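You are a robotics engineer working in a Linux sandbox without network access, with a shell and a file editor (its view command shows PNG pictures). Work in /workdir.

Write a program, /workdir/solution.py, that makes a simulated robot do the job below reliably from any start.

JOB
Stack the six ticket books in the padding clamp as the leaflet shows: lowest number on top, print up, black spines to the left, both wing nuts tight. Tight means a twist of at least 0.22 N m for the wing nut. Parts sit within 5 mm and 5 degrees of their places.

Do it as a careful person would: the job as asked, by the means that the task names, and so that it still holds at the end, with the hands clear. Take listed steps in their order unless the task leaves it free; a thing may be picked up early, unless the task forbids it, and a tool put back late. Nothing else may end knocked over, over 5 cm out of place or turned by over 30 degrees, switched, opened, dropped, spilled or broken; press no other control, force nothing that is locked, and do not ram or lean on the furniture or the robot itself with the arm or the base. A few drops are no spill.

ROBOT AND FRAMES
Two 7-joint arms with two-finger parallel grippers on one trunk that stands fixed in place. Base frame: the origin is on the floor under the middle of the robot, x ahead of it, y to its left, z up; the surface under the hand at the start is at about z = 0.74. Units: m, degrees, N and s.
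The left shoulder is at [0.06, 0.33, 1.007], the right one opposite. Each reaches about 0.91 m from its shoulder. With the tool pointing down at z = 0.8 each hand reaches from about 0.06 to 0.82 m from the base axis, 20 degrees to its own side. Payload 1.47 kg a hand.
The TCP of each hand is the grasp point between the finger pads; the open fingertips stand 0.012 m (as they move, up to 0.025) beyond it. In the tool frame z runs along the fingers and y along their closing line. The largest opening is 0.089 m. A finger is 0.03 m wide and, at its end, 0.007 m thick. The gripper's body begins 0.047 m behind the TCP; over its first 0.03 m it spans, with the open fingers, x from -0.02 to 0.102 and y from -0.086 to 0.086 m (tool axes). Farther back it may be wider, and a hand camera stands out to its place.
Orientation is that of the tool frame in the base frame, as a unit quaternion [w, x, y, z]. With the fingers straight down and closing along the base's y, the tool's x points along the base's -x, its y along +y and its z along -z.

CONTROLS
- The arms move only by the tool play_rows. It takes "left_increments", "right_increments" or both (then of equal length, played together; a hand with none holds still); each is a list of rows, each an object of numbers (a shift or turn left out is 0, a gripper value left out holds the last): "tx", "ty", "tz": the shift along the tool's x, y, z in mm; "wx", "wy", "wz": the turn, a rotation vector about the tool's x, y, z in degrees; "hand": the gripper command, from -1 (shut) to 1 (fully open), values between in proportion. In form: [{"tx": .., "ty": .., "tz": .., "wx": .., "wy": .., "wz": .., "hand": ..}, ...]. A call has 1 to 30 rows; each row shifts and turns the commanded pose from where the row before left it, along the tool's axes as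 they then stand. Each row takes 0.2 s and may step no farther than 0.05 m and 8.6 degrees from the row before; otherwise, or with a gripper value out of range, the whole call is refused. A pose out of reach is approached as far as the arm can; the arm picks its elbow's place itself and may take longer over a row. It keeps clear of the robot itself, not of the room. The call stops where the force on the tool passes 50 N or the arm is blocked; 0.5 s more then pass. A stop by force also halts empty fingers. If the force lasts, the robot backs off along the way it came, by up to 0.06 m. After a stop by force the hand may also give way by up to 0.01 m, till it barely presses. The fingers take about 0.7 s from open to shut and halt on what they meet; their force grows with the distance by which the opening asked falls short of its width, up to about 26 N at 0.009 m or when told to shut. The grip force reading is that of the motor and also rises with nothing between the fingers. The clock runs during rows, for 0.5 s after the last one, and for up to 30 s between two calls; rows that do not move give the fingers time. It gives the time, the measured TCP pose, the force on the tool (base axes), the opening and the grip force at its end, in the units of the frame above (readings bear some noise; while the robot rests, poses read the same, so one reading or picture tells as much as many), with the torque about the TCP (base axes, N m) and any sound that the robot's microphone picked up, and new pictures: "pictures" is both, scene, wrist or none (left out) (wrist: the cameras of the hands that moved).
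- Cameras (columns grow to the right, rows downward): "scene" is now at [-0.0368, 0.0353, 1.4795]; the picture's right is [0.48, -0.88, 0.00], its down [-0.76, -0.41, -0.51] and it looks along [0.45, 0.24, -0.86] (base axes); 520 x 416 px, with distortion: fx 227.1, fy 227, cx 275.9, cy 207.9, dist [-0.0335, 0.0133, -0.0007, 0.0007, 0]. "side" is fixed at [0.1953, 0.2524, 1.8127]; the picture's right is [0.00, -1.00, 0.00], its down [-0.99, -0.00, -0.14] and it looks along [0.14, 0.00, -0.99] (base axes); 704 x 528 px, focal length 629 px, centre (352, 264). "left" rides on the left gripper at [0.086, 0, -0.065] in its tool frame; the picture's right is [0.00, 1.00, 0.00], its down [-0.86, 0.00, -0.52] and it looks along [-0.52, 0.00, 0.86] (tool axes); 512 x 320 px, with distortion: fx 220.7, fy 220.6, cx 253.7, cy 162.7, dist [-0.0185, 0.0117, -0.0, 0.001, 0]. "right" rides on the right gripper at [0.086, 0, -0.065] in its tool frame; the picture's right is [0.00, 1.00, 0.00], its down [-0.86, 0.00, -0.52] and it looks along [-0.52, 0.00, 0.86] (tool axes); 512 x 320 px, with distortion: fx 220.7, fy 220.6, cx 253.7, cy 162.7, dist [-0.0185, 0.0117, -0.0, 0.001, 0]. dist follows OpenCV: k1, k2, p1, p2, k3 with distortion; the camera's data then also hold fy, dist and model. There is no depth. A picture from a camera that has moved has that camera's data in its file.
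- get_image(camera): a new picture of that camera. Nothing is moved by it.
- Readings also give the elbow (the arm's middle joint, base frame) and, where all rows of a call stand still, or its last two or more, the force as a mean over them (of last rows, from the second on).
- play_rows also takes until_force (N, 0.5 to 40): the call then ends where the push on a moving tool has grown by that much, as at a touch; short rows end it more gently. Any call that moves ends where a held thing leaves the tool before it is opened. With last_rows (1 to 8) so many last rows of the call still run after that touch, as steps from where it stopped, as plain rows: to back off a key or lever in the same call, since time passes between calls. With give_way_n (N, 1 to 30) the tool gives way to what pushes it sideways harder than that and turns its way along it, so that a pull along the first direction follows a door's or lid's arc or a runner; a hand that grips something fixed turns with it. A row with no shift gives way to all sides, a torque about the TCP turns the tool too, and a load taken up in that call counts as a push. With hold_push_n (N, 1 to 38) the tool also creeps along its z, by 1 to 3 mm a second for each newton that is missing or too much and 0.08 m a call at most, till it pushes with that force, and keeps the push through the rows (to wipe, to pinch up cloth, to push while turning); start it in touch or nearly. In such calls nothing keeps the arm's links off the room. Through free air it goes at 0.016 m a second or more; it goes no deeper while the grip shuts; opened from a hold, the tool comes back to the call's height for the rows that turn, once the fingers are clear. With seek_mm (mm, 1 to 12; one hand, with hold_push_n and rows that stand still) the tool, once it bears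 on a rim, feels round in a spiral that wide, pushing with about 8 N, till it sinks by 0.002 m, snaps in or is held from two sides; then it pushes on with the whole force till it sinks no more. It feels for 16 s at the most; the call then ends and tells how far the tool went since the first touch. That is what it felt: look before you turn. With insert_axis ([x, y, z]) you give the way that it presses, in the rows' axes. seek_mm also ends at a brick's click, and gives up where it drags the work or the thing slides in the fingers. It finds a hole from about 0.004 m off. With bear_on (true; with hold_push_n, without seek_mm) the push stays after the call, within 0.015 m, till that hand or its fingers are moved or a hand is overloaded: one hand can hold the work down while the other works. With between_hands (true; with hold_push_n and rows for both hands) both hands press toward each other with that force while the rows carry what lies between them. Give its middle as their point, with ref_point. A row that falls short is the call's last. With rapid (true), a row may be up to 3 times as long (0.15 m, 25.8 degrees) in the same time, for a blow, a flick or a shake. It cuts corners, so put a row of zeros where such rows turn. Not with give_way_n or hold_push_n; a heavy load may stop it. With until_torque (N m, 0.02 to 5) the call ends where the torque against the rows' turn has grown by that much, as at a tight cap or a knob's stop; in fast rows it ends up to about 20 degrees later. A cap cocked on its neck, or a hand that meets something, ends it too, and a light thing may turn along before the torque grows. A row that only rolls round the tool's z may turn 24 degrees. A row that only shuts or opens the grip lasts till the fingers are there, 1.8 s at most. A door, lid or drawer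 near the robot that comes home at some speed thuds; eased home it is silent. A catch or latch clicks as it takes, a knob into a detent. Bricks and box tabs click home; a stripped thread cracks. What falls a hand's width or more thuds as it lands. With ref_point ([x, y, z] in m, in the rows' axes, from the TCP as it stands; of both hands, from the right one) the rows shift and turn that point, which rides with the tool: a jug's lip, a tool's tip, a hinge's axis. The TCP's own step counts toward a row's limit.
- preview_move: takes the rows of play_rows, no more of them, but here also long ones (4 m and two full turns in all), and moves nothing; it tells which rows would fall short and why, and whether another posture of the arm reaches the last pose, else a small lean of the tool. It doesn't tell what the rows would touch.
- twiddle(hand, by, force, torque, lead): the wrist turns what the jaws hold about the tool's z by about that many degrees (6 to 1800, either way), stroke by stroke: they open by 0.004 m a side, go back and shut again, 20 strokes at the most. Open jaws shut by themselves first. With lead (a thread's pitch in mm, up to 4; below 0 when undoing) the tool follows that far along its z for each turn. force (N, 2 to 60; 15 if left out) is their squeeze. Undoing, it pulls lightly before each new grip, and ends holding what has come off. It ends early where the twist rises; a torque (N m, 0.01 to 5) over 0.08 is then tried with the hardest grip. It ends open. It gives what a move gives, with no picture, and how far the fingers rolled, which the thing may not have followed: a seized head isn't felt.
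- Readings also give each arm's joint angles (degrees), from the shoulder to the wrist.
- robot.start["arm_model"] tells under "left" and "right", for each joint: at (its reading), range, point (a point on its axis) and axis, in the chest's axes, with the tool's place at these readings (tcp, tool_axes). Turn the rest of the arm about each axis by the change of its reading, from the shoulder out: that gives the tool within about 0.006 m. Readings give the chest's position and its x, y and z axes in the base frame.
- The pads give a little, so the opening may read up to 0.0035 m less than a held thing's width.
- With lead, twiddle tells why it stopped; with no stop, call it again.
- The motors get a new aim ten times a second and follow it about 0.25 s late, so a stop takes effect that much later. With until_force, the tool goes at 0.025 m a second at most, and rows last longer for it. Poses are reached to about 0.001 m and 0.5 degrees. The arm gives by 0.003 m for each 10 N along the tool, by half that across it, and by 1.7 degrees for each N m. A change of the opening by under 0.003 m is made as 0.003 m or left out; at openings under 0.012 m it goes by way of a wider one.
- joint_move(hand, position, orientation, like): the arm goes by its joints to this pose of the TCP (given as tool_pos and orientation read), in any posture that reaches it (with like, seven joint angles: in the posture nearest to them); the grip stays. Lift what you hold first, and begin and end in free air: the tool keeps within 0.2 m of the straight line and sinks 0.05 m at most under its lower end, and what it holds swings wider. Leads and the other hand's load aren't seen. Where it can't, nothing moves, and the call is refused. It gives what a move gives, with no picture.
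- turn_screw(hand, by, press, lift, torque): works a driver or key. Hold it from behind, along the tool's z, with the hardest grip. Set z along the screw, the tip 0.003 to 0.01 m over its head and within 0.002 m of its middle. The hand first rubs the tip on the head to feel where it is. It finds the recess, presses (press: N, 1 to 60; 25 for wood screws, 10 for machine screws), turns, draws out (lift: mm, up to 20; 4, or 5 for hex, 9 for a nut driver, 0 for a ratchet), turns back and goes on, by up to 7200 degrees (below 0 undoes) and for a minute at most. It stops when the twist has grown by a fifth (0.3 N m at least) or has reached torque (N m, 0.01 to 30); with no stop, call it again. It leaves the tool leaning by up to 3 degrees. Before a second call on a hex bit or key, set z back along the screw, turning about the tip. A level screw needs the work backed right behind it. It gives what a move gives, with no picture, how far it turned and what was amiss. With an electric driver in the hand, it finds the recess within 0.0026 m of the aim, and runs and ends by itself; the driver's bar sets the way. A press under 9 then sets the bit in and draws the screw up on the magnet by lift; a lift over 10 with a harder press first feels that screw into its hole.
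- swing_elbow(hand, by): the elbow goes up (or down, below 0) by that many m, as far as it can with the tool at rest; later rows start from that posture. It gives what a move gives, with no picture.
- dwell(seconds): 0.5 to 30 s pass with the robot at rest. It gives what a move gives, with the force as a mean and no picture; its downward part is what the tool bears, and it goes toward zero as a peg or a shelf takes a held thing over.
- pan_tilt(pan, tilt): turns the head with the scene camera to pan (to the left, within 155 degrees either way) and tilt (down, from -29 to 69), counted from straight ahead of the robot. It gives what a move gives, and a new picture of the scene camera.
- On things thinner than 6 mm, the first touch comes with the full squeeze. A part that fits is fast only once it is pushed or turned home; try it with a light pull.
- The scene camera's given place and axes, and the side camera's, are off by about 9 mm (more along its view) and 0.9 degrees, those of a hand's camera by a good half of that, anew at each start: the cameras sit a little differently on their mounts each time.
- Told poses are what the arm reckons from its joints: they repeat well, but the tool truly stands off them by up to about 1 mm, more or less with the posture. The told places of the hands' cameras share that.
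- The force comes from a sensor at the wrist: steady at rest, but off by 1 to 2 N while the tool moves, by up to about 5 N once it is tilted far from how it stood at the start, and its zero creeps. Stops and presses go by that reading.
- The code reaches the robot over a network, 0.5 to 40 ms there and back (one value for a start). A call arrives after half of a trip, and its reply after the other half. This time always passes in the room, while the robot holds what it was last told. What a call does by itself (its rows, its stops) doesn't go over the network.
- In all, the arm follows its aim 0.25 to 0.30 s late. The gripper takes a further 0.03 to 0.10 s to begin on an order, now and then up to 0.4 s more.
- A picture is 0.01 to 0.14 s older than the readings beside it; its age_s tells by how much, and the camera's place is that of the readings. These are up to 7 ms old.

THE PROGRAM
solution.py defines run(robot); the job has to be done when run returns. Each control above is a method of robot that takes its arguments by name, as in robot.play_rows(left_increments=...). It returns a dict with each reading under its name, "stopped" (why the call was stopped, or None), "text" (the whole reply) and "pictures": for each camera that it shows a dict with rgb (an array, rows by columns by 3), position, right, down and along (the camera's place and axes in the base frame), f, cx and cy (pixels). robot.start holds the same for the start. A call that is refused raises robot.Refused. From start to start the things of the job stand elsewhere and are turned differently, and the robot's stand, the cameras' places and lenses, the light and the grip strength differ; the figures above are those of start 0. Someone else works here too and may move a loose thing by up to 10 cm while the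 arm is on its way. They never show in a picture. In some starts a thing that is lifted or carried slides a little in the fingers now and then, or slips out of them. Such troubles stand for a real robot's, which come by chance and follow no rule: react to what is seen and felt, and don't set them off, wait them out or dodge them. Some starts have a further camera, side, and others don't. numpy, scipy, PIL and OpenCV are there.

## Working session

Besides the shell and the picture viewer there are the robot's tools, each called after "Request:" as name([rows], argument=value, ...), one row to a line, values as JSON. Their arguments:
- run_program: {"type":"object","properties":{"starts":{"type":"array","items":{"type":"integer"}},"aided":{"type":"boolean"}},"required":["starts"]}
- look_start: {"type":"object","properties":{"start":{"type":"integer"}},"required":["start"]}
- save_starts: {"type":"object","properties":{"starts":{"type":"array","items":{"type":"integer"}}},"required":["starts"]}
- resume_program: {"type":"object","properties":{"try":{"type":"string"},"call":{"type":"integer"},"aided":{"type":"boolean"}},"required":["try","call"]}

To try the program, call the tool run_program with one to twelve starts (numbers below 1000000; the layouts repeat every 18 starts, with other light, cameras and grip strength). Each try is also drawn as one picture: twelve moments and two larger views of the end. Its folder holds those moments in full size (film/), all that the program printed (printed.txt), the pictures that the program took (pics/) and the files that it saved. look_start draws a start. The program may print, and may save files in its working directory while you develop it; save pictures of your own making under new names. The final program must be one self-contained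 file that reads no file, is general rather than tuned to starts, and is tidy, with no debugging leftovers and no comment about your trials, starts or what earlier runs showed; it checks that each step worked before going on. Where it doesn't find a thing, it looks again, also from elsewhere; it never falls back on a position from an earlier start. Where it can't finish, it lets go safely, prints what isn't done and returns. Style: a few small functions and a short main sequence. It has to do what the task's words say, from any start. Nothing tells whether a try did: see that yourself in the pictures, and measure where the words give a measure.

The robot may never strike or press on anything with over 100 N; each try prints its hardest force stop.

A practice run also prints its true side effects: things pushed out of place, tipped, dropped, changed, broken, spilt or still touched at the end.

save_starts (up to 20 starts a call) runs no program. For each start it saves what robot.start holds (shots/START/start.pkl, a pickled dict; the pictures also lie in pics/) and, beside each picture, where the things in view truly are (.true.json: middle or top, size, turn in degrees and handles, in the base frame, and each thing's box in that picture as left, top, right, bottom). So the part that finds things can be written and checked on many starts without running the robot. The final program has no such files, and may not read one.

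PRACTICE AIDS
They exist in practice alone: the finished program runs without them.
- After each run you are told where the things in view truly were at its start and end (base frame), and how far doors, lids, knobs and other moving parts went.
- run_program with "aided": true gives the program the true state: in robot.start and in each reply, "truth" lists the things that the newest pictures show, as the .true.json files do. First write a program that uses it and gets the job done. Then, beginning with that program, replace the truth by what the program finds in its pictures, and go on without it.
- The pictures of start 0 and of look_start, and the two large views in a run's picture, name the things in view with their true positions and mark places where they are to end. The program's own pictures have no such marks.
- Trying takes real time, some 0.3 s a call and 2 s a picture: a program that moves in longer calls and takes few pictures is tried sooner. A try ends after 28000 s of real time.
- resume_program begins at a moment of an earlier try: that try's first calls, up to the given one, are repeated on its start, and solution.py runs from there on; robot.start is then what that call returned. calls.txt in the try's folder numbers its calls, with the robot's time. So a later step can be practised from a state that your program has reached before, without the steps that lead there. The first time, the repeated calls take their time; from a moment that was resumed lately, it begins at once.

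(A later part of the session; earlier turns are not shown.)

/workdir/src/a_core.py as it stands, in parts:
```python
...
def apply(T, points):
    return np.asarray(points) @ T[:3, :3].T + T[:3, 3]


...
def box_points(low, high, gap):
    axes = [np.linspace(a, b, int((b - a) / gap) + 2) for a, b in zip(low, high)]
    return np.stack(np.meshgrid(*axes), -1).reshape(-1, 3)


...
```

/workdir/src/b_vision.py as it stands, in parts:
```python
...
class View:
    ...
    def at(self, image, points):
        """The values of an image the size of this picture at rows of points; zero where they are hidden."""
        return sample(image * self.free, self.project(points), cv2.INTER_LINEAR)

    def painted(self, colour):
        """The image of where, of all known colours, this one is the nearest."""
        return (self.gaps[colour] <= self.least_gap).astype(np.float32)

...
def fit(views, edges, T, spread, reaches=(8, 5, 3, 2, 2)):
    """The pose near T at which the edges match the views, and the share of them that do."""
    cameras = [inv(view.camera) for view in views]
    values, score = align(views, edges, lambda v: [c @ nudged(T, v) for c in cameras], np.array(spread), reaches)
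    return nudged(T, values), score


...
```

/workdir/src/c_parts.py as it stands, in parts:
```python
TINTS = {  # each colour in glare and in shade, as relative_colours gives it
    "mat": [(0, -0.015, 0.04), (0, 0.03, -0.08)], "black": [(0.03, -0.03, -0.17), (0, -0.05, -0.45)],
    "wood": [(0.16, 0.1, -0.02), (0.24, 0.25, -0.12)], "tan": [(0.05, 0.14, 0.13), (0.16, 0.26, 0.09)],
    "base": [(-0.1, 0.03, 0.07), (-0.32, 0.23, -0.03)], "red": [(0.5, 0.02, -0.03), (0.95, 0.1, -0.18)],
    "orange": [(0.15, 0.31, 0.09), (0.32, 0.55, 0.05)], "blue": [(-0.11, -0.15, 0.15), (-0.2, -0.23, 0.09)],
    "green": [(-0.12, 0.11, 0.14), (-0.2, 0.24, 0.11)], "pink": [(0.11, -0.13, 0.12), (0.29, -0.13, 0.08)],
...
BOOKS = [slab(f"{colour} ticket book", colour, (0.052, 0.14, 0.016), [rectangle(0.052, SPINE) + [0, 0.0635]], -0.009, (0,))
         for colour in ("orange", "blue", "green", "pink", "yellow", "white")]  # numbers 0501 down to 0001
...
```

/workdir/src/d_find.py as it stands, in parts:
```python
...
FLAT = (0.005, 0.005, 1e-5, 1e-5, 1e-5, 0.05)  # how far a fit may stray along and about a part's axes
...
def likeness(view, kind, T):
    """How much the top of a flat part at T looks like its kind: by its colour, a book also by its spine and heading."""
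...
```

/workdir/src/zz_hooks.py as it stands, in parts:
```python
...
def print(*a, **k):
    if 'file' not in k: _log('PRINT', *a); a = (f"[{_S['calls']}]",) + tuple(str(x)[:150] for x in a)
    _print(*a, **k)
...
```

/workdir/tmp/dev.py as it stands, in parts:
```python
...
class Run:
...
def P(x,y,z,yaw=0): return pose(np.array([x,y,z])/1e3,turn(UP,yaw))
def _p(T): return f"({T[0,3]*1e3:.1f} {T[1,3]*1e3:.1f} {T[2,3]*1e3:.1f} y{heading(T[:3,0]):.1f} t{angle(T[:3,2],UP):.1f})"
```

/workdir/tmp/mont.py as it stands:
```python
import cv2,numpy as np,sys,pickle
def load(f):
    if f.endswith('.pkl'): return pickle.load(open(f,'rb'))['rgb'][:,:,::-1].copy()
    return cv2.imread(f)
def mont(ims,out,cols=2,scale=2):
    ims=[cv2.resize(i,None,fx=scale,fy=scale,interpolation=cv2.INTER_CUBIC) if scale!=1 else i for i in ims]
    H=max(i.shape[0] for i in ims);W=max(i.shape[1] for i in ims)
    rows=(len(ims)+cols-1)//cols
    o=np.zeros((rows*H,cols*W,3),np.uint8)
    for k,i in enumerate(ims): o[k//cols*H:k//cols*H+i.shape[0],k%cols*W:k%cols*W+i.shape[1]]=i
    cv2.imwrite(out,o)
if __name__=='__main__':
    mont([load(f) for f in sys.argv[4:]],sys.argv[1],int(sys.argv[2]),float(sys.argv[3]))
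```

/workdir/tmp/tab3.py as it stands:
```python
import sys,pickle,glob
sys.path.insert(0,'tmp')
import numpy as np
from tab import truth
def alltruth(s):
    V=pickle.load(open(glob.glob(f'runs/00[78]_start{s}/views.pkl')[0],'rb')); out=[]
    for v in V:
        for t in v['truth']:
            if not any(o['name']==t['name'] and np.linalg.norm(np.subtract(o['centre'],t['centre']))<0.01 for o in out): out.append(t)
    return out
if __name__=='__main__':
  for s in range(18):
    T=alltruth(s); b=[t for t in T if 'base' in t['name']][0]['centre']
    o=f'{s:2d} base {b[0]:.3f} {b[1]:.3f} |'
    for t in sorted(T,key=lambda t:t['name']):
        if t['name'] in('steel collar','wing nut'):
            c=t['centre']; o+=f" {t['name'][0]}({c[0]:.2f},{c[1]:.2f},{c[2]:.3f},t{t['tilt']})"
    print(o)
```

```bash
cd /workdir && cat src/f_bench.py
```

```text
# ---------------------------------------------------------------- the work

CORE = (0.062, 0.15, 0.134)  # the guides and the stack between them
OVERVIEWS = ((-0.06, 0, 0, 28, 0.48), (-0.05, 0.22, 0, 28, 0.42), (-0.05, -0.22, 0, 28, 0.42),
             (0.06, 0, 90, 28, 0.42), (0.06, 0, -90, 28, 0.42), (-0.16, 0, 0, 20, 0.5))
TIGHT = 0.36


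class Bench:
    """The two arms and what is known of the things before them."""

    def __init__(self, robot):
        self.robot, self.arms, self.active = robot, [Arm(robot, side) for side in ("left", "right")], None
        self.clamp, self.mat, self.holder, self.items = None, None, None, []

    def use(self, arm):
        """Takes the other arm out of this one's way."""
        if arm is not self.active:
            next(other for other in self.arms if other is not arm).park()
            self.active = arm
        return arm

    def look_from(self, arm, T):
        self.use(arm).travel(T, OPEN)
        return arm.look()

    def overviews(self, centre):
        """Views of the mat around centre, one after another."""
        for x, y, *how in OVERVIEWS:
            target = apply(centre, [x, y, 0.012])
            yield self.look_from(self.arms[int(target[1] < 0)], vantage(target, *how))

    def obstacles(self, but=np.zeros(3)):
        """Boxes around the things on the mat, but for those around that point."""
        boxes = [(self.clamp, size) for size in (BASE.size, CORE, (0.04, 0.256, ROD_TOP + 0.012))]
        boxes += [(self.holder, HOLDER.size)] if self.holder is not None else []
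        boxes += [(item.T, item.kind.size) for item in self.items]
        return [box for box in boxes if outside(but, *box) > 0]

    def hindrance(self, tool, opening, boxes):
        """The hand's crowding, and some more where it comes into the slope of the leaflet behind the mat."""
        slope = self.mat @ pose([0.175, 0, 0], turn(Y, 36)) @ pose(0.2 * X)
        return crowding(tool, opening, boxes) + min(0.8, crowding(tool, opening, [(slope, (0.4, 0.6, 0.4))]))

    def views_around(self, arms, target, aways, leans):
        """Views of target from these distances, from sides as different as there is room for."""
        def cost(arm, tool):
            alike = sum(np.exp(-norm(rotvec(view.tool[:3, :3].T @ tool[:3, :3])) / 60) for view in views)
            return arm.effort(tool) + self.hindrance(tool, OPEN, self.obstacles(target)) + 3 * alike + (arm is not self.active)

        views = []
        for away in aways:
            options = [(arm, vantage(target, yaw, lean, away)) for arm in arms for yaw in range(0, 360, 30) for lean in leans]
            views.append(self.look_from(*min(options, key=lambda option: cost(*option))))
        return views

    def survey(self):
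        """Finds the clamp and the mat, and measures on the clamp how each hand's camera is mounted."""
        head = self.robot.start["pictures"]["scene"]
        gaze = np.add(head["position"], np.multiply(head["along"], (TABLE - head["position"][2]) / head["along"][2]))
        for view in self.overviews(pose(gaze + 0.05 * X)):
            clamps, mats = find_slabs(view, BASE, MAT_TOP), find_slabs(view, MAT, TABLE, least=0.08)
            if clamps and mats:
                break
        else:
            raise Trouble("the clamp is not to be seen")
        self.clamp, self.mat = clamps[0], mats[0]
        for arm in self.arms:
            views = self.views_around([arm], apply(self.clamp, 0.05 * UP), (0.3, 0.3, 0.42, 0.3), (0, 25, 50))
            starts = [shifted(self.clamp, shift) for shift in 0.008 * np.array([0 * X, X, -X, Y, -Y])]
            arm.mount, self.clamp, score = max((calibrate(views, start) for start in starts), key=lambda found: found[2])
            if score < 0.5:
                raise Trouble(f"the {arm.side} camera's views of the clamp don't agree")

    def sight_clamp(self, view):
        """Measures the clamp's pose anew."""
        view = view.without([block(self.clamp @ pose(PLATE * UP), np.subtract(CORE, PLATE * UP))])
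        clamp, score = fit([view], CLAMP_EDGES, self.clamp, FLAT, (5, 3, 2, 2))
        if score < 0.4:
            clamp, score = best_fit([view], CLAMP_EDGES, [clamp] + outlines(view, BASE, MAT_TOP), FLAT)
        if score > 0.4:
            self.clamp = clamp
        return score > 0.4

    def spot_guides(self, view):
        on_mat = outside(GRID + (TABLE + 0.006) * UP, self.mat, MAT.size) < -0.003
        holders = find_slabs(view, HOLDER, MAT_TOP, on_mat, 0.1)
        if not holders:
            return []
        view, = self.views_around(self.arms, apply(holders[0], 0.07 * UP), [0.3], [28])
        self.holder, guides = find_guides(view, [fit([view], HOLDER.edges, T, FLAT)[0] for T in holders])
        return [Item(GUIDE, T, [view]) for T in guides]

    def spot_slabs(self, view, wanted, level):
        """All flat parts on the mat; but if the wanted one lies on the stack at that level, that one alone."""
        on_stack = outside(GRID + (MAT_TOP + 0.05) * UP, self.clamp, np.add(CORE, 0.06)) < 0
        stacked = [T for T in find_slabs(view, wanted, level, on_stack) if outside(T[:3, 3], self.clamp, (0.1, 0.1, 0.2)) < 0]
        if stacked:
            return [Item(wanted, stacked[0], [view])]
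        view = view.without([block(self.clamp, CORE)])
        return [Item(kind, T, [view]) for kind in (BOARD, *BOOKS, BAR) for T in find_slabs(view, kind, MAT_TOP)]

    def spot_small(self, view, wanted):
        """What seem to be collars and nuts; the first that proves to be a wanted one has its views."""
        view = view.without(block(*box, 0.004) for box in self.obstacles())
        near_mat = outside(GRID + (TABLE + 0.006) * UP, self.mat, np.add(MAT.size, 0.2 * (X + Y))) < 0
        self.items = [Item(kind, pose(GRID[cell] + MAT_TOP * UP), []) for kind in (COLLAR, NUT)
                      for cell in peaks_of(signs(view, kind) * near_mat, 0.15)[:4]]
        for item in (item for item in self.items if item.kind is wanted):
            near = middle(wanted, item.T)
            views = self.views_around(self.arms, near, (0.26, 0.19, 0.16), [0])
            T, score = find_attitude(views, wanted, near - 0.004 * UP)
            if score > 0.45:
                return [Item(wanted, settled(T, wanted), views)] + [other for other in self.items if other is not item]
        return []

    def find(self, kind, level):
        """The loose parts of a kind, and the overview in which they showed."""
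        for view in self.overviews(self.mat):
            self.items = []
            self.sight_clamp(view)
            self.mat = fit([view], MAT.edges, self.mat, FLAT)[0]
            if kind is GUIDE:
                self.items = self.spot_guides(view)
            elif kind in (COLLAR, NUT):
                self.items = self.spot_small(view, kind)
            else:
                self.items = self.spot_slabs(view, kind, level)
            items = [item for item in self.items if item.kind is kind and item.views]
            if items:
                return items, view
        raise Trouble(f"no {kind.name} is to be seen")

    def options(self, item, places):
        """Every plan for bringing the item to one of the places."""
        kind, boxes = item.kind, self.obstacles(middle(item.kind, item.T))
        for pinch, tool in grasps(kind, item.T):
            back = sunk(tool, pinch, self.mat)
            tool = tool @ pose(-back * UP)
            held = inv(tool) @ item.T
            cost = self.hindrance(tool, pinch.opening, boxes) + np.exp(min((back - pinch.bite) / 0.001 - 1, 12))
            for arm in self.arms:
                taking = cost + arm.effort(tool) + 0.05 * (arm is not self.active)
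                yield Plan(taking + 1.3 + landing(kind, pinch, held)[0], arm, item, pinch, held, None)
                for goal in (place @ pose(R=turn(UP, yaw)) for place in places for yaw in kind.turns if pinch.final):
                    yield Plan(taking + arm.effort(self.clamp @ goal @ inv(held)), arm, item, pinch, held, goal)

    def choose(self, items, places, whim):
        """The best plan that the arm can follow; whim lets chance have a say."""
        plans = [plan for item in items for plan in self.options(item, places)]
        for plan in sorted(plans, key=lambda plan: plan.cost + whim * RANDOM.random())[:40]:
            ends = [plan.item.T] + ([] if plan.goal is None else [self.clamp @ plan.goal])
            if all(self.use(plan.arm).can_reach(T @ inv(plan.held)) for T in ends):
                return plan
        raise Trouble(f"the {items[0].kind.name} is out of reach")

    def take(self, plan):
        """Looks once more from just above, and takes the part. Gives the part's pose in the tool's frame."""
        arm, (kind, T, views), pinch = plan.arm, plan.item, plan.pinch
        self.use(arm).travel(T @ inv(plan.held) @ pose(-0.06 * UP), pinch.opening)
        view = arm.look()
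        seen, score = fit([view], kind.edges, settled(fit([*views, view], kind.edges, T, LOOSE)[0], kind), FLAT, (4, 3, 2, 2))
        if score < 0.4 or norm(middle(kind, seen) - middle(kind, T)) > 0.012:
            raise Trouble(f"the {kind.name} is not where it was")
        tool = seen @ inv(plan.held)
        tool = tool @ pose(-sunk(tool, pinch, self.mat) * UP)
        arm.move(tool @ pose(-0.03 * UP))
        if arm.feel(tool, 4) > min(pinch.bite + 0.002, 0.006):
            raise Trouble(f"something is in the fingers' way to the {kind.name}")
        held = inv(arm.pose) @ seen
        arm.grip(0)
        if abs(arm.opening + 0.0015 - pinch.width) > 0.004:
            raise Trouble(f"the fingers missed the {kind.name}")
        arm.source, arm.hang = arm.pose, max(0, held[2, 3] - 0.04)
        return held

    def release(self, arm, opening):
        arm.grip(opening)
        arm.source, arm.hang = None, 0.0

    def let_go(self):
        """Puts back what the hand still holds, opens it and raises it."""
        arm = self.active
        if arm.source is not None and arm.opening > 0.005:
            arm.move(arm.aloft(arm.aim), arm.aloft(arm.source), shifted(arm.source, 0.04 * UP))
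            arm.feel(arm.source)
        self.release(arm, min(max(arm.opening + 0.01, 0.04), OPEN))
        arm.move(arm.aloft(arm.aim))

    def set_aside(self, plan, held, view):
        """Sets the held part down, as level as can be, on a bare spot of the mat."""
        def cost(T):
            tool, footprint = T @ inv(held), block(pose(T[:3, 3], turn(UP, 0)), kind.size, 0.025, 0.012)
            bare = view.at(view.painted("mat"), (footprint * [1, 1, 0] + MAT_TOP * UP)[None]).mean()
            return (arm.effort(tool) + self.hindrance(tool, pinch.opening, boxes) + 20 * (1 - bare)
                    + 5 * abs(distance(T, self.clamp) - 0.2))

        arm, kind, pinch = plan.arm, plan.item.kind, plan.pinch
        boxes, lean = self.obstacles(middle(kind, plan.item.T)), landing(kind, pinch, held)[1]
        turned = [pose(R=down(yaw, lean) @ held[:3, :3]) for yaw in ((90, -90, 0) if kind in (COLLAR, NUT) else (90, -90))]
        spots = apply(self.mat, box_points([-0.11, -0.33, MAT.size[2]], [0.11, 0.33, MAT.size[2]], 0.03)[::2])
        lowest = np.r_[apply(held, kind.edges[:, 0]), finger(pinch.opening)] @ down(0, lean)[2] - held[:3, 3] @ down(0, lean)[2]
        tool = min((shifted(T, spot - lowest.min() * UP) for T in turned for spot in spots), key=cost) @ inv(held)
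        arm.travel(shifted(tool, 0.02 * UP))
        arm.feel(shifted(tool, -0.001 * UP), 2.5)
        self.release(arm, pinch.opening)
        arm.move(arm.aim @ pose(-0.04 * UP))

    def insert(self, plan, held, goal):
        """Lowers the held part to goal by feel; where it catches, looks at it again and tries a little aside."""
        arm, kind = plan.arm, plan.item.kind
        for offset in 0.001 * np.array([0 * X, Y, -Y, -X, X]):
            arm.travel(arm.aloft(goal @ inv(held)))
            held, score = find_in_hand(arm.look(), kind, held)
            slid = norm((held - plan.held)[:2, 3]) > (0.0025 if goal[2, 3] < 0.87 and kind is not GUIDE else 0.015)
            if score < 0.3 or slid or angle(held[:3, 2], -UP) > 8:
                raise Trouble(f"the {kind.name} has slid in the fingers")
            tool = shifted(goal, offset - 0.002 * UP) @ inv(held)
            arm.move(shifted(tool, (MAT_TOP + ROD_TOP + 0.006 - goal[2, 3]) * UP))
            if arm.feel(tool, 2.5) > 0.005 and kind in (COLLAR, NUT):
                arm.play([{}] * 3, hold_push_n=4, seek_mm=4)
            if arm.pose[2, 3] < tool[2, 3] + 0.005:
                return
        raise Trouble(f"the {kind.name} doesn't go in")

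    def push_home(self, arm, level):
        """Pushes the top layer back against the guides with the outside of a finger."""
        x, y, _ = apply(inv(self.clamp), arm.aim[:3, 3])
        height = level + 0.003 + fingertip(0.06)
        before, behind = (shifted(arm.aim, self.clamp[:3, :3] @ [end - x, 0, height - arm.aim[2, 3]]) for end in (-0.085, -0.072))
        arm.move(shifted(arm.aim, 0.025 * UP), shifted(before, 0.022 * UP), before, step=0.02)
        arm.feel(behind, 6)
        arm.move(before)

    def put(self, plan, held):
        """Puts the held part in its place. Low in the clamp, the camera only clears the guides with a layer set forward."""
        arm, kind, goal = plan.arm, plan.item.kind, self.clamp @ plan.goal
        layer = kind in (BOARD, *BOOKS)
        low = layer and goal[2, 3] < 0.81
        self.insert(plan, held, shifted(goal, -(0.01 if low else 0.002 * layer) * self.clamp[:3, 0]))
        self.release(arm, plan.pinch.opening)
        if low:
            self.push_home(arm, goal[2, 3])

    def check(self, plan):
        """Looks whether the part sits in its place."""
        arm, kind, goal = plan.arm, plan.item.kind, self.clamp @ plan.goal
        for yaw in (yaw_and_lean(arm.aim)[0], 0):
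            view = self.look_from(arm, arm.aloft(vantage(middle(kind, goal), yaw, 0, 0.2)))
            T, score = fit([view], kind.edges, goal, FLAT)
            if kind.colour:
                score *= likeness(view, kind, T)
            if score > 0.35 and distance(T, goal) < 0.004 and (kind is NUT or angle(T[:3, 0], goal[:3, 0]) < 4):
                return
        raise Trouble(f"the {kind.name} doesn't sit in its place")

    def install(self, kind, *places):
        """Brings a part of this kind to each of the places, given in the clamp's frame."""
        failures = 0
        for _ in range(12 * len(places)):
            try:
                items, view = self.find(kind, MAT_TOP + places[0][2, 3])
                plan = self.choose(items, places, 0.4 * failures)
                if plan.goal is None:
                    self.set_aside(plan, self.take(plan), view)
                    continue
                yaw = yaw_and_lean(self.clamp @ plan.goal @ inv(plan.held))[0]
                if not self.sight_clamp(self.look_from(plan.arm, vantage(apply(self.clamp, 0.07 * UP), yaw, 0, 0.29))):
                    raise Trouble("the clamp is not where it was")
                self.put(plan, self.take(plan))
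                self.check(plan)
                places, failures = [place for place in places if distance(place, plan.goal) > 0.01], 0
                if not places:
                    return
            except Trouble as trouble:
                print(f"Trying again: {trouble}")
                failures += 1
                self.let_go()
                if failures > 3:
                    break
        raise Trouble(f"the {kind.name} could not be put in its place")

    def wind(self, arm, nut, strokes):
        """Turns a nut down by that many half turns at most, with the fingers astride its wings. True once it is tight."""
        centre = nut[:3, 3] + (0.0135 + fingertip(0.012)) * UP
        end = arm.bearing(pose(centre, down(0))) - 100
        start = end + 170 + wrap(heading(nut[:3, 0]) - end - 170, 180)
        arm.travel(pose(centre + 0.015 * UP, down(start)), 0.05)
        for stroke in range(strokes):
            if stroke:
                start = end + 180
                arm.roll(arm.yaw - start)
            arm.move(pose(centre - stroke * PITCH / 2 * UP, down(start)))
            zero = arm.get("torque")[2]
            arm.grip(0.012)
            stopped = not arm.roll(start - end + 16, until_torque=0.12)
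            for _ in range(20 * stopped):
                if arm.get("torque")[2] - zero < TIGHT:
                    arm.roll(1.5)
            twist = arm.get("torque")[2] - zero
            arm.grip(0.05)
            if stopped:
                break
        return twist >= TIGHT

    def tighten(self, seats):
        """Runs the nuts down by turns, to keep the bar level, till both hold the twist."""
        arm = min(self.arms, key=lambda arm: max(arm.effort(self.clamp @ seat @ pose(R=down(0))) for seat in seats))
        tight = []
        for seat in list(seats) * 15:
            view = self.look_from(arm, vantage(apply(self.clamp @ seat, 0.01 * UP), 0, 0, 0.18))
            starts = [self.clamp @ seat @ pose(rise * UP, turn(UP, yaw)) for rise in (0.001, 0.005) for yaw in range(0, 180, 20)]
            nut, score = best_fit([view], NUT.edges, starts, (0.0005, 0.0005, 0.003, 0.01, 0.01, 0.2), (4, 3, 2, 2))
            if score < 0.35:
                raise Trouble("a wing nut is not on its rod")
            rise = nut[2, 3] - (self.clamp @ seat)[2, 3]
            tight.append(self.wind(arm, nut, int(np.clip(rise / (PITCH / 2), 1, 6))) and rise < 0.003)
            if tight[-2:] == [True, True]:
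                return
        raise Trouble("the wing nuts don't get tight")


def steps():
    """The leaflet's steps: each kind of part with its places in the clamp's frame."""
    yield GUIDE, [pose([*SOCKET * [1, side], PLATE - PEG], turn(UP, yaw)) for side, yaw in ((1, 0), (-1, -90))]
    level = PLATE
    for kind in (BOARD, *BOOKS, BOARD, BAR):
        yield kind, [pose(level * UP)]
        level += kind.size[2]
    yield COLLAR, [pose([0, y, level]) for y in (ROD_Y, -ROD_Y)]
    yield NUT, [pose([0, y, ROD_TOP - 0.005]) for y in (ROD_Y, -ROD_Y)]


def run(robot):
    bench, left = Bench(robot), list(steps())
    try:
        bench.survey()
        while left:
            bench.install(left[0][0], *left[0][1])
            left.pop(0)
        bench.tighten([pose([0, y, SEAT]) for y in (ROD_Y, -ROD_Y)])
        print("The books are stacked in the clamp and both wing nuts are tight.")
    except (Trouble, robot.Refused) as trouble:
        print(f"Stopped: {trouble}. Not done: {', '.join([kind.name for kind, _ in left] + ['tightening the nuts'])}.")
        bench.let_go()
    bench.active.park()
```

```bash
cd /workdir; cat build.py; cat src/zz_hooks.py; cat tmp/dev.py; cat tmp/lg.sh tmp/sum.py tmp/show.py tmp/ed.py; ls runs | tail -40
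```

```text
"""python build.py final | dev [resume RUN INDEX] [extra FILE]"""
import sys,glob,pickle,base64
src=''.join(open(f).read() for f in sorted(glob.glob('/workdir/src/[a-z]_*.py')))
a=sys.argv[1:]
def loadall(f):
    out=[]; f=open(f,'rb')
    while True:
        try: out.append(pickle.load(f))
        except EOFError: return out
if a[0]=='dev':
    src+=open('/workdir/src/zz_hooks.py').read()
    if 'resume' in a:
        k=a.index('resume'); run,index=a[k+1],int(a[k+2]); S=loadall(f'/workdir/runs/{run}/states.pks'); st=S[int(a[k+3]) if len(a)>k+3 and a[k+3].isdigit() else index]
        src+=f"_RESUME={base64.b64encode(pickle.dumps((st,index)))!r}\n"; print('resume',st['name'],'at call',st['S']['calls'],'t',st['S']['t'])
    if 'extra' in a: src+=f"_EXTRA={open(a[a.index('extra')+1]).read()!r}\n"
open('/workdir/solution.py','w').write(src); compile(src,'s','exec'); print(len(src.split('\n')),'lines')


# ================================================================ DEV HOOKS
import pickle, base64, os, time, traceback
np.set_printoptions(precision=1, suppress=True, linewidth=200)
_S = dict(calls=0, t=0.0, views=0, tag='')
def _log(*a):
    with open('log.txt', 'a') as f: print(f"{_S['calls']:4d} {_S['t']:6.1f}", *a, file=f)
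def _p(T):
    return f"({T[0,3]*1e3:.1f} {T[1,3]*1e3:.1f} {T[2,3]*1e3:.1f} y{heading(T[:3,0]):.1f} t{angle(T[:3,2],UP):.1f})"
class _Proxy:
    def __init__(self, robot): self._r, self.start, self.Refused = robot, robot.start, robot.Refused
    def __getattr__(self, name):
        f = getattr(self._r, name)
        def g(**k):
            r = f(**k); _S['calls'] += 1; _S['t'] = r.get('time', _S['t'])
            side = 'left' if 'left_increments' in k else 'right'
            if name == 'play_rows' and (r['stopped'] or r.get('sound')):
                _log('     STOP', side, str(r['stopped'])[:110], r.get('sound') or '', r[side + '_tool_pos'], 'F', r[side + '_wrist_force'], 'w', r[side + '_width'])
            if name == 'play_rows' and 'seek_mm' in k: _log('     seek', r[side + '_tool_pos'], [l[:200] for l in r['text'].split('\n') if not l.startswith(('left_', 'right_', 'chest', 'time', 'head'))])
            return r
        return g
def _wrap(owner, name, after=None, before=None):
    f = owner[name] if isinstance(owner, dict) else getattr(owner, name)
    def g(*a, **k):
        if before: before(*a, **k)
        r = f(*a, **k)
        if after: after(r, *a, **k)
        return r
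    owner.__setitem__(name, g) if isinstance(owner, dict) else setattr(owner, name, g)
_look = Arm.look
def _look2(arm):
    pic = arm.robot.get_image(camera=arm.side)["pictures"][arm.side]; _S['views'] += 1
    import sys
    tag = '/'.join(sys._getframe(k).f_code.co_name for k in range(2, 5) if sys._getframe(k).f_code.co_name not in ('g', 'look_from'))
    d = dict(pic=dict(pic, rgb=cv2.imencode('.png', pic['rgb'])[1]), tcp=arm.get('tool_pos'), width=arm.opening, mount=arm.mount, side=arm.side, n=_S['views'], tag=tag, call=_S['calls'])
    with open('views.pks', 'ab') as f: pickle.dump(d, f)
    v = View(pic, arm); v.n = _S['views']
    _log(f"   view {v.n} {tag} {arm.side} yaw {yaw_and_lean(arm.pose)[0]:.0f} lean {norm(yaw_and_lean(arm.pose)[1]):.0f}", arm.pose[:3, 3] * 1e3, 'J', np.round(arm.get('joint angles')).astype(int))
    return v
Arm.look = _look2
def _fitlog(r, views, edges, *a, **k):
    import sys
    who = sys._getframe(2).f_code.co_name
    if who in ('take', 'check', 'sight_clamp', 'tighten', 'guide_in', 'guides', 'straighten'): _log(f"      fit {who} {_p(r[0])} {r[1]:.2f}")
G = globals()
_wrap(G, 'fit', _fitlog); _wrap(G, 'best_fit', _fitlog)
_wrap(G, 'calibrate', lambda r, *a: _log('      calib', (r[0] - CAMERA)[:3, 3] * 1e3, _p(r[1]), f'{r[2]:.2f}'))
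_wrap(G, 'find_in_hand', lambda r, v, kind, e: _log('      in hand', (r[0] - e)[:3, 3] * 1e3, rotvec(r[0][:3, :3] @ e[:3, :3].T), f'{r[1]:.2f}'))
_wrap(G, 'find_attitude', lambda r, v, kind, *a: _log('      attitude', kind.name, _p(r[0]), f'{r[1]:.2f}'))
_wrap(Arm, 'feel', lambda r, arm, *a: _log(f'      feel left {r*1e3:.1f}', arm.pose[:3, 3] * 1e3, 'F', arm.get('wrist_force')))
_wrap(Arm, 'grip', lambda r, arm, o: o == 0 and _log('      grip', arm.opening, 'F', arm.get('wrist_force')))
_wrap(Arm, 'can_reach', lambda r, arm, T: r or _log('      cannot reach', arm.side, _p(T)))
_wrap(Bench, 'choose', lambda p, *a: _log(f"  plan {p.item.kind.name} {p.arm.side} cost {p.cost:.2f} at {_p(p.item.T)} tool {_p(p.item.T @ inv(p.held))} w{p.pinch.width} ->", 'ASIDE' if p.goal is None else _p(p.goal)))
_wrap(Bench, 'find', lambda r, b, *a: _log('  items', ' '.join(i.kind.name.split()[0] + _p(i.T) for i in b.items)))
_wrap(Bench, 'wind', lambda r, b, arm, nut, n: _log('  wind', n, r, 'yaw', round(arm.yaw)))
_wrap(Arm, 'roll', lambda r, arm, d, **k: (abs(d) < 3 or k) and _log(f'      roll {d:.0f}', r, arm.get('torque'), arm.get('wrist_force'), arm.opening))
def _state(b, *a):
    name = a[0].name if hasattr(a[0], 'name') else 'tighten'
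    _log('STEP', name)
    st = dict(bench={k: v for k, v in b.__dict__.items() if k not in ('robot', 'arms', 'active', 'items')}, active=b.arms.index(b.active), S=dict(_S), name=name,
              arms=[{k: (v if k != 'reading' else {q: w for q, w in v.items() if q not in ('pictures', 'truth')}) for k, v in a.__dict__.items() if k != 'robot'} for a in b.arms])
    with open('states.pks', 'ab') as f: pickle.dump(st, f)
_wrap(Bench, 'install', before=_state); _wrap(Bench, 'tighten', before=_state)
_print = print
def print(*a, **k):
    if 'file' not in k: _log('PRINT', *a); a = (f"[{_S['calls']}]",) + tuple(str(x)[:150] for x in a)
    _print(*a, **k)
_run, _steps = run, steps
def run(robot):
    global steps
    if globals().get('_RESUME'):
        st, index = pickle.loads(base64.b64decode(_RESUME))
        def init(b, robot):
            b.robot, b.items, b.arms = robot, [], []
            b.__dict__.update(st['bench'])
            for d in st['arms']:
                a = Arm.__new__(Arm); a.__dict__.update(d); a.robot = robot; b.arms.append(a)
            b.active = b.arms[st['active']]
        Bench.__init__, Bench.survey = init, lambda b: None
        _S.update(st['S']); steps = lambda: list(_steps())[index:]
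    t0 = time.time()
    exec(globals().get('_EXTRA', ''), globals())
    try: _run(_Proxy(robot))
    except Exception: _log(traceback.format_exc()); _print(traceback.format_exc()[-700:])
    _print(f"sim {_S['t']:.0f}s calls {_S['calls']} views {_S['views']} real {time.time()-t0:.0f}s cpu {time.process_time():.0f}s")
import sys,pickle,glob,types,time
sys.path.insert(0,'/workdir/tmp')
exec(''.join(open(f).read() for f in sorted(glob.glob('/workdir/src/[a-z]_*.py'))))
from tab3 import alltruth
from mont import mont
np.set_printoptions(precision=2,suppress=True,linewidth=200)
def mkview(d,mount=CAMERA):
    return View(d['pic'],types.SimpleNamespace(get=lambda n:d['tcp'],mount=mount,opening=d['width']))
def loadv(pat):
    D=pickle.load(open(sorted(glob.glob('/workdir/runs/'+pat+'/views.pkl'))[-1],'rb')); return [mkview(d,d.get('mount',CAMERA)) for d in D],D
def draw(v,items,scale=1,box=None):
    im=v.image[:,:,::-1].clip(0,255).astype(np.uint8).copy(); o=np.zeros(2)
    if box is not None:
        c=v.project(np.array(box[0])); im=cv2.getRectSubPix(im,(box[1],box[1]),tuple(c.tolist())); o=c-(box[1]-1)/2
    im=cv2.resize(im,None,fx=scale,fy=scale,interpolation=cv2.INTER_CUBIC)
    for edges,T in items:
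        P,q,n,w=v.find_edges(edges,inv(v.camera)@T,2)
        if len(P):
          for p in (v.project(apply(T,P))-o+0.5)*scale-0.5: cv2.circle(im,tuple(np.round(p*16).astype(int).tolist()),10,(255,0,255),-1,cv2.LINE_AA,4)
    return im
def fitshape(views,make,T,spread,shape0,sspread,reaches=(5,3,2,2,2,2)):
    """fits pose and shape parameters; make(p) must keep the sample count"""
    x=np.zeros(6+len(shape0)); sp=np.r_[spread,sspread]; shape0=np.array(shape0,float); E0=make(shape0)
    dE=[(make(shape0+1e-6*e)-E0)/1e-6 for e in np.eye(len(shape0))]
    def model(x): return E0+sum(d*p for d,p in zip(dE,x[6:]))
    for reach in reaches:
        E=model(x); F=[]
        for v in views:
            P,q,n,w=v.find_edges(E,inv(v.camera)@nudged(T,x[:6]),reach); idx=[int(np.argmin(((E[:,0]-p)**2).sum(1))) for p in P]; F.append((idx,q,n,w))
        def res(x): E=model(x); Tn=nudged(T,x[:6]); return np.concatenate([((v.project(apply(Tn,E[i,0]))-q)*n).sum(1) for v,(i,q,n,w) in zip(views,F)])
        W=np.concatenate([f[3] for f in F]); r=res(x); J=np.stack([res(x+1e-3*c)-r for c in np.diag(sp)],1)*1e3; st=0*x
        for _ in range(4):
            A=J.T*W/(1+((r+J@st)/(reach/4))**2); st=-np.linalg.solve(A@J+np.eye(len(x)),A@r+x/sp)
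        x=x+st*sp
    return nudged(T,x[:6]),shape0+x[6:],(W*np.exp(-res(x)**2)).mean()
def loadall(f):
    out=[]; f=open(f,'rb')
    while True:
        try: out.append(pickle.load(f))
        except EOFError: return out
class Run:
    def __init__(s,name):
        s.dir=sorted(glob.glob(f'/workdir/runs/{name}'))[-1]; s.D={d['n']:d for d in loadall(s.dir+'/views.pks')}
        try: s.S=loadall(s.dir+'/states.pks')
        except OSError: s.S=[]
    def rgb(s,n): return cv2.imdecode(s.D[n]['pic']['rgb'],1)
    def __getitem__(s,n):
        d=s.D[n]; return mkview(dict(d,pic=dict(d['pic'],rgb=s.rgb(n))),d['mount'])
def P(x,y,z,yaw=0): return pose(np.array([x,y,z])/1e3,turn(UP,yaw))
def _p(T): return f"({T[0,3]*1e3:.1f} {T[1,3]*1e3:.1f} {T[2,3]*1e3:.1f} y{heading(T[:3,0]):.1f} t{angle(T[:3,2],UP):.1f})"
#!/bin/bash
# lg.sh RUN from to : compact log
awk -v a=$2 -v b=$3 '$1>=a && $1<=b' /workdir/runs/$1/log.txt | grep -v "guide_in\|fit sight_clamp\|as much as was asked\|overviews/\|calib" | sed 's/ J \[.*//; s/; the commanded pose[^[]*//; s/   */ /g' | cut -c1-${4:-200}
import sys,re,glob
# per step: in-hand shift, score, and how far was left after each lowering
for d in sorted(glob.glob(f'/workdir/runs/{sys.argv[1]}_start*'),key=lambda s:int(s.split('start')[1])):
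    o=''; h=None; want=sys.argv[2].split(',') if len(sys.argv)>2 else None; on=True
    for l in open(d+'/log.txt'):
        w=l.split()
        if ' STEP ' in l:
            on=want is None or any(k in l for k in want); o+=on*f"\n   {w[4] if w[3] in('corner','top','wing','pressing') else w[3]}:"
        if not on: continue
        if 'in hand' in l:
            v=[float(x) for x in re.findall(r'-?\d+\.\d*',l[18:])]; h=1; o+=f" h({v[0]:.1f},{v[2]:.1f},{v[4]:.1f}°|{v[6]:.2f})"
        elif 'feel left' in l and h: o+=f" {w[4]}"
        elif ' seek ' in l: o+=' SEEK'
        elif 'fit check' in l: o+=f" ck{w[-1]}"; h=None
        elif 'PRINT' in l: o+=' !'+' '.join(w[5:])[-28:]+'!'; h=None
        elif 'ASIDE' in l: o+=' aside'
    print(d.split('/')[-1],o if want is None or len(want)>1 else o.replace('\n',' '))
from dev import *
r=Run(sys.argv[1]); ns=list(map(int,sys.argv[2:])); ims=[]
for n in ns:
    im=r.rgb(n)[:,:,::-1].copy(); cv2.putText(im,f"{n} {r.D[n]['tag'][:30]}",(4,14),0,.45,(0,255,255),1); ims.append(im)
mont(ims,'tmp/a.png',2 if len(ns)<=4 else 3,1.5 if len(ns)<=4 else 1)
def sub(f,a,b):
    f='/workdir/src/'+f; s=open(f).read(); assert s.count(a)==1,(f,a,s.count(a)); open(f,'w').write(s.replace(a,b))
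def cut(f,a,b,new):
    f='/workdir/src/'+f; s=open(f).read(); assert s.count(a)==1,(f,a,s.count(a)); i=s.index(a); j=s.index(b,i+len(a)) if b else len(s); open(f,'w').write(s[:i]+new+s[j:])
008_start14
008_start15
008_start16
008_start17
009_start5
010_start5
011_start5
012_start5
013_start5
014_start5
015_start5
016_start5
017_start5
018_start5
019_start5
020_start21
020_start22
020_start25
020_start28
020_start29
020_start35
021_start17
021_start5
021_start7
022_start17
023_start0
023_start1
023_start10
023_start11
023_start17
023_start2
023_start3
023_start4
023_start5
023_start6
023_start8
023_start9
024_start13
024_start5
024_start6
```

View /workdir/start0/pics/000_scene.png

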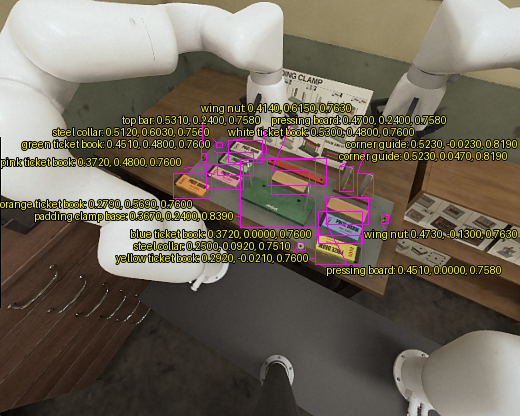

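```bash
cd /workdir && ls runs/023_start6 runs/023_start6/film && bash tmp/lg.sh 023_start6 125 175 220
```

```text
runs/023_start6:
calls.txt
film
film.png
log.txt
pics
printed.txt
solution.py
states.pks
views.pks

runs/023_start6/film:
00_0s.png
01_20s.png
02_49s.png
03_69s.png
04_87s.png
05_129s.png
06_155s.png
07_202s.png
08_246s.png
09_291s.png
10_373s.png
11_430s.png
 125 258.5 items pressing(450.5 -50.3 752.0 y-0.1 t0.0) orange(291.6 407.5 752.0 y-4.8 t0.0) blue(371.1 -50.3 752.0 y-0.3 t0.0) pink(373.1 431.0 752.0 y-0.4 t0.0) white(570.9 510.0 752.0 y-100.1 t0.0) top(531.4 189.6 752
 127 258.5 plan orange ticket book left cost 0.18 at (291.6 407.5 752.0 y-4.8 t0.0) tool (292.3 416.5 775.5 y-94.8 t180.0) w0.052 -> (0.0 0.0 34.0 y0.0 t0.0)
 129 264.7 view 37 install left yaw -90 lean 0 [ 366.7 150.6 1019.5]
 131 268.4 view 38 take/install left yaw -95 lean 0 [292.3 416.8 835.6]
 131 268.4 fit take (291.0 406.0 753.0 y-4.7 t0.3) 0.86
 131 268.4 fit take (291.0 405.9 753.0 y-4.7 t0.0) 0.93
 133 273.1 feel left -0.4 [292. 414.8 776.1] F [0.3, 0.4, 0.1]
 134 274.5 grip 0.052 F [0.2, 0.6, 0.1]
 136 277.6 view 39 insert/put/install left yaw -90 lean 0 [357.3 199.3 984.4]
 136 277.6 in hand [ 0.5 -0.3 0. ] [ 0. -0.1 0.2] 0.94
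 138 285.2 feel left 3.1 [357. 198.5 810.2] F [0.3, 0.9, 0.2]
 141 290.5 feel left 0.5 [295.5 198.5 809.5] F [0.4, 0.7, -0.2]
 144 293.6 view 40 check/install left yaw -90 lean 0 [366.8 190.4 984.2]
 144 293.6 fit check (365.5 189.5 786.0 y-1.7 t0.0) 0.83
 146 296.9 view 41 check/install left yaw -0 lean 0 [366.9 190.1 985.3]
 146 296.9 fit check (366.1 190.1 786.0 y-1.5 t0.0) 0.62
 146 296.9 PRINT Trying again: the orange ticket book doesn't sit in its place
 163 337.6 PRINT Trying again: no orange ticket book is to be seen
```

```bash
cd /workdir && cat > tmp/t20.py <<'E'
from dev import *
r=Run('023_start6')
for n in (40,41):
    v=r[n]; T,s=fit([v],BOOKS[0].edges,P(366,190,786),FLAT); print(n,_p(T),s,likeness(v,BOOKS[0],T))
    top=box_points([-.022,-.06,.016],[.022,.05,.016],.004); c=np.stack([v.at(v.colours[...,k],apply(T,top)[None])[0] for k in range(3)],1); print(np.percentile(c,[10,50,90],axis=0))
    print({k:round(float(v.at(v.painted(k),apply(T,top)[None]).mean()),2) for k in TINTS})
E
python tmp/t20.py; python tmp/show.py 023_start6 38 40 41 42
```

```text
Traceback (most recent call last):
  File "/workdir/tmp/t20.py", line 4, in <module>
    v=r[n]; T,s=fit([v],BOOKS[0].edges,P(366,190,786),FLAT); print(n,_p(T),s,likeness(v,BOOKS[0],T))
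                                                                     ^^
NameError: name '_p' is not defined. Did you mean: 'np'?
```

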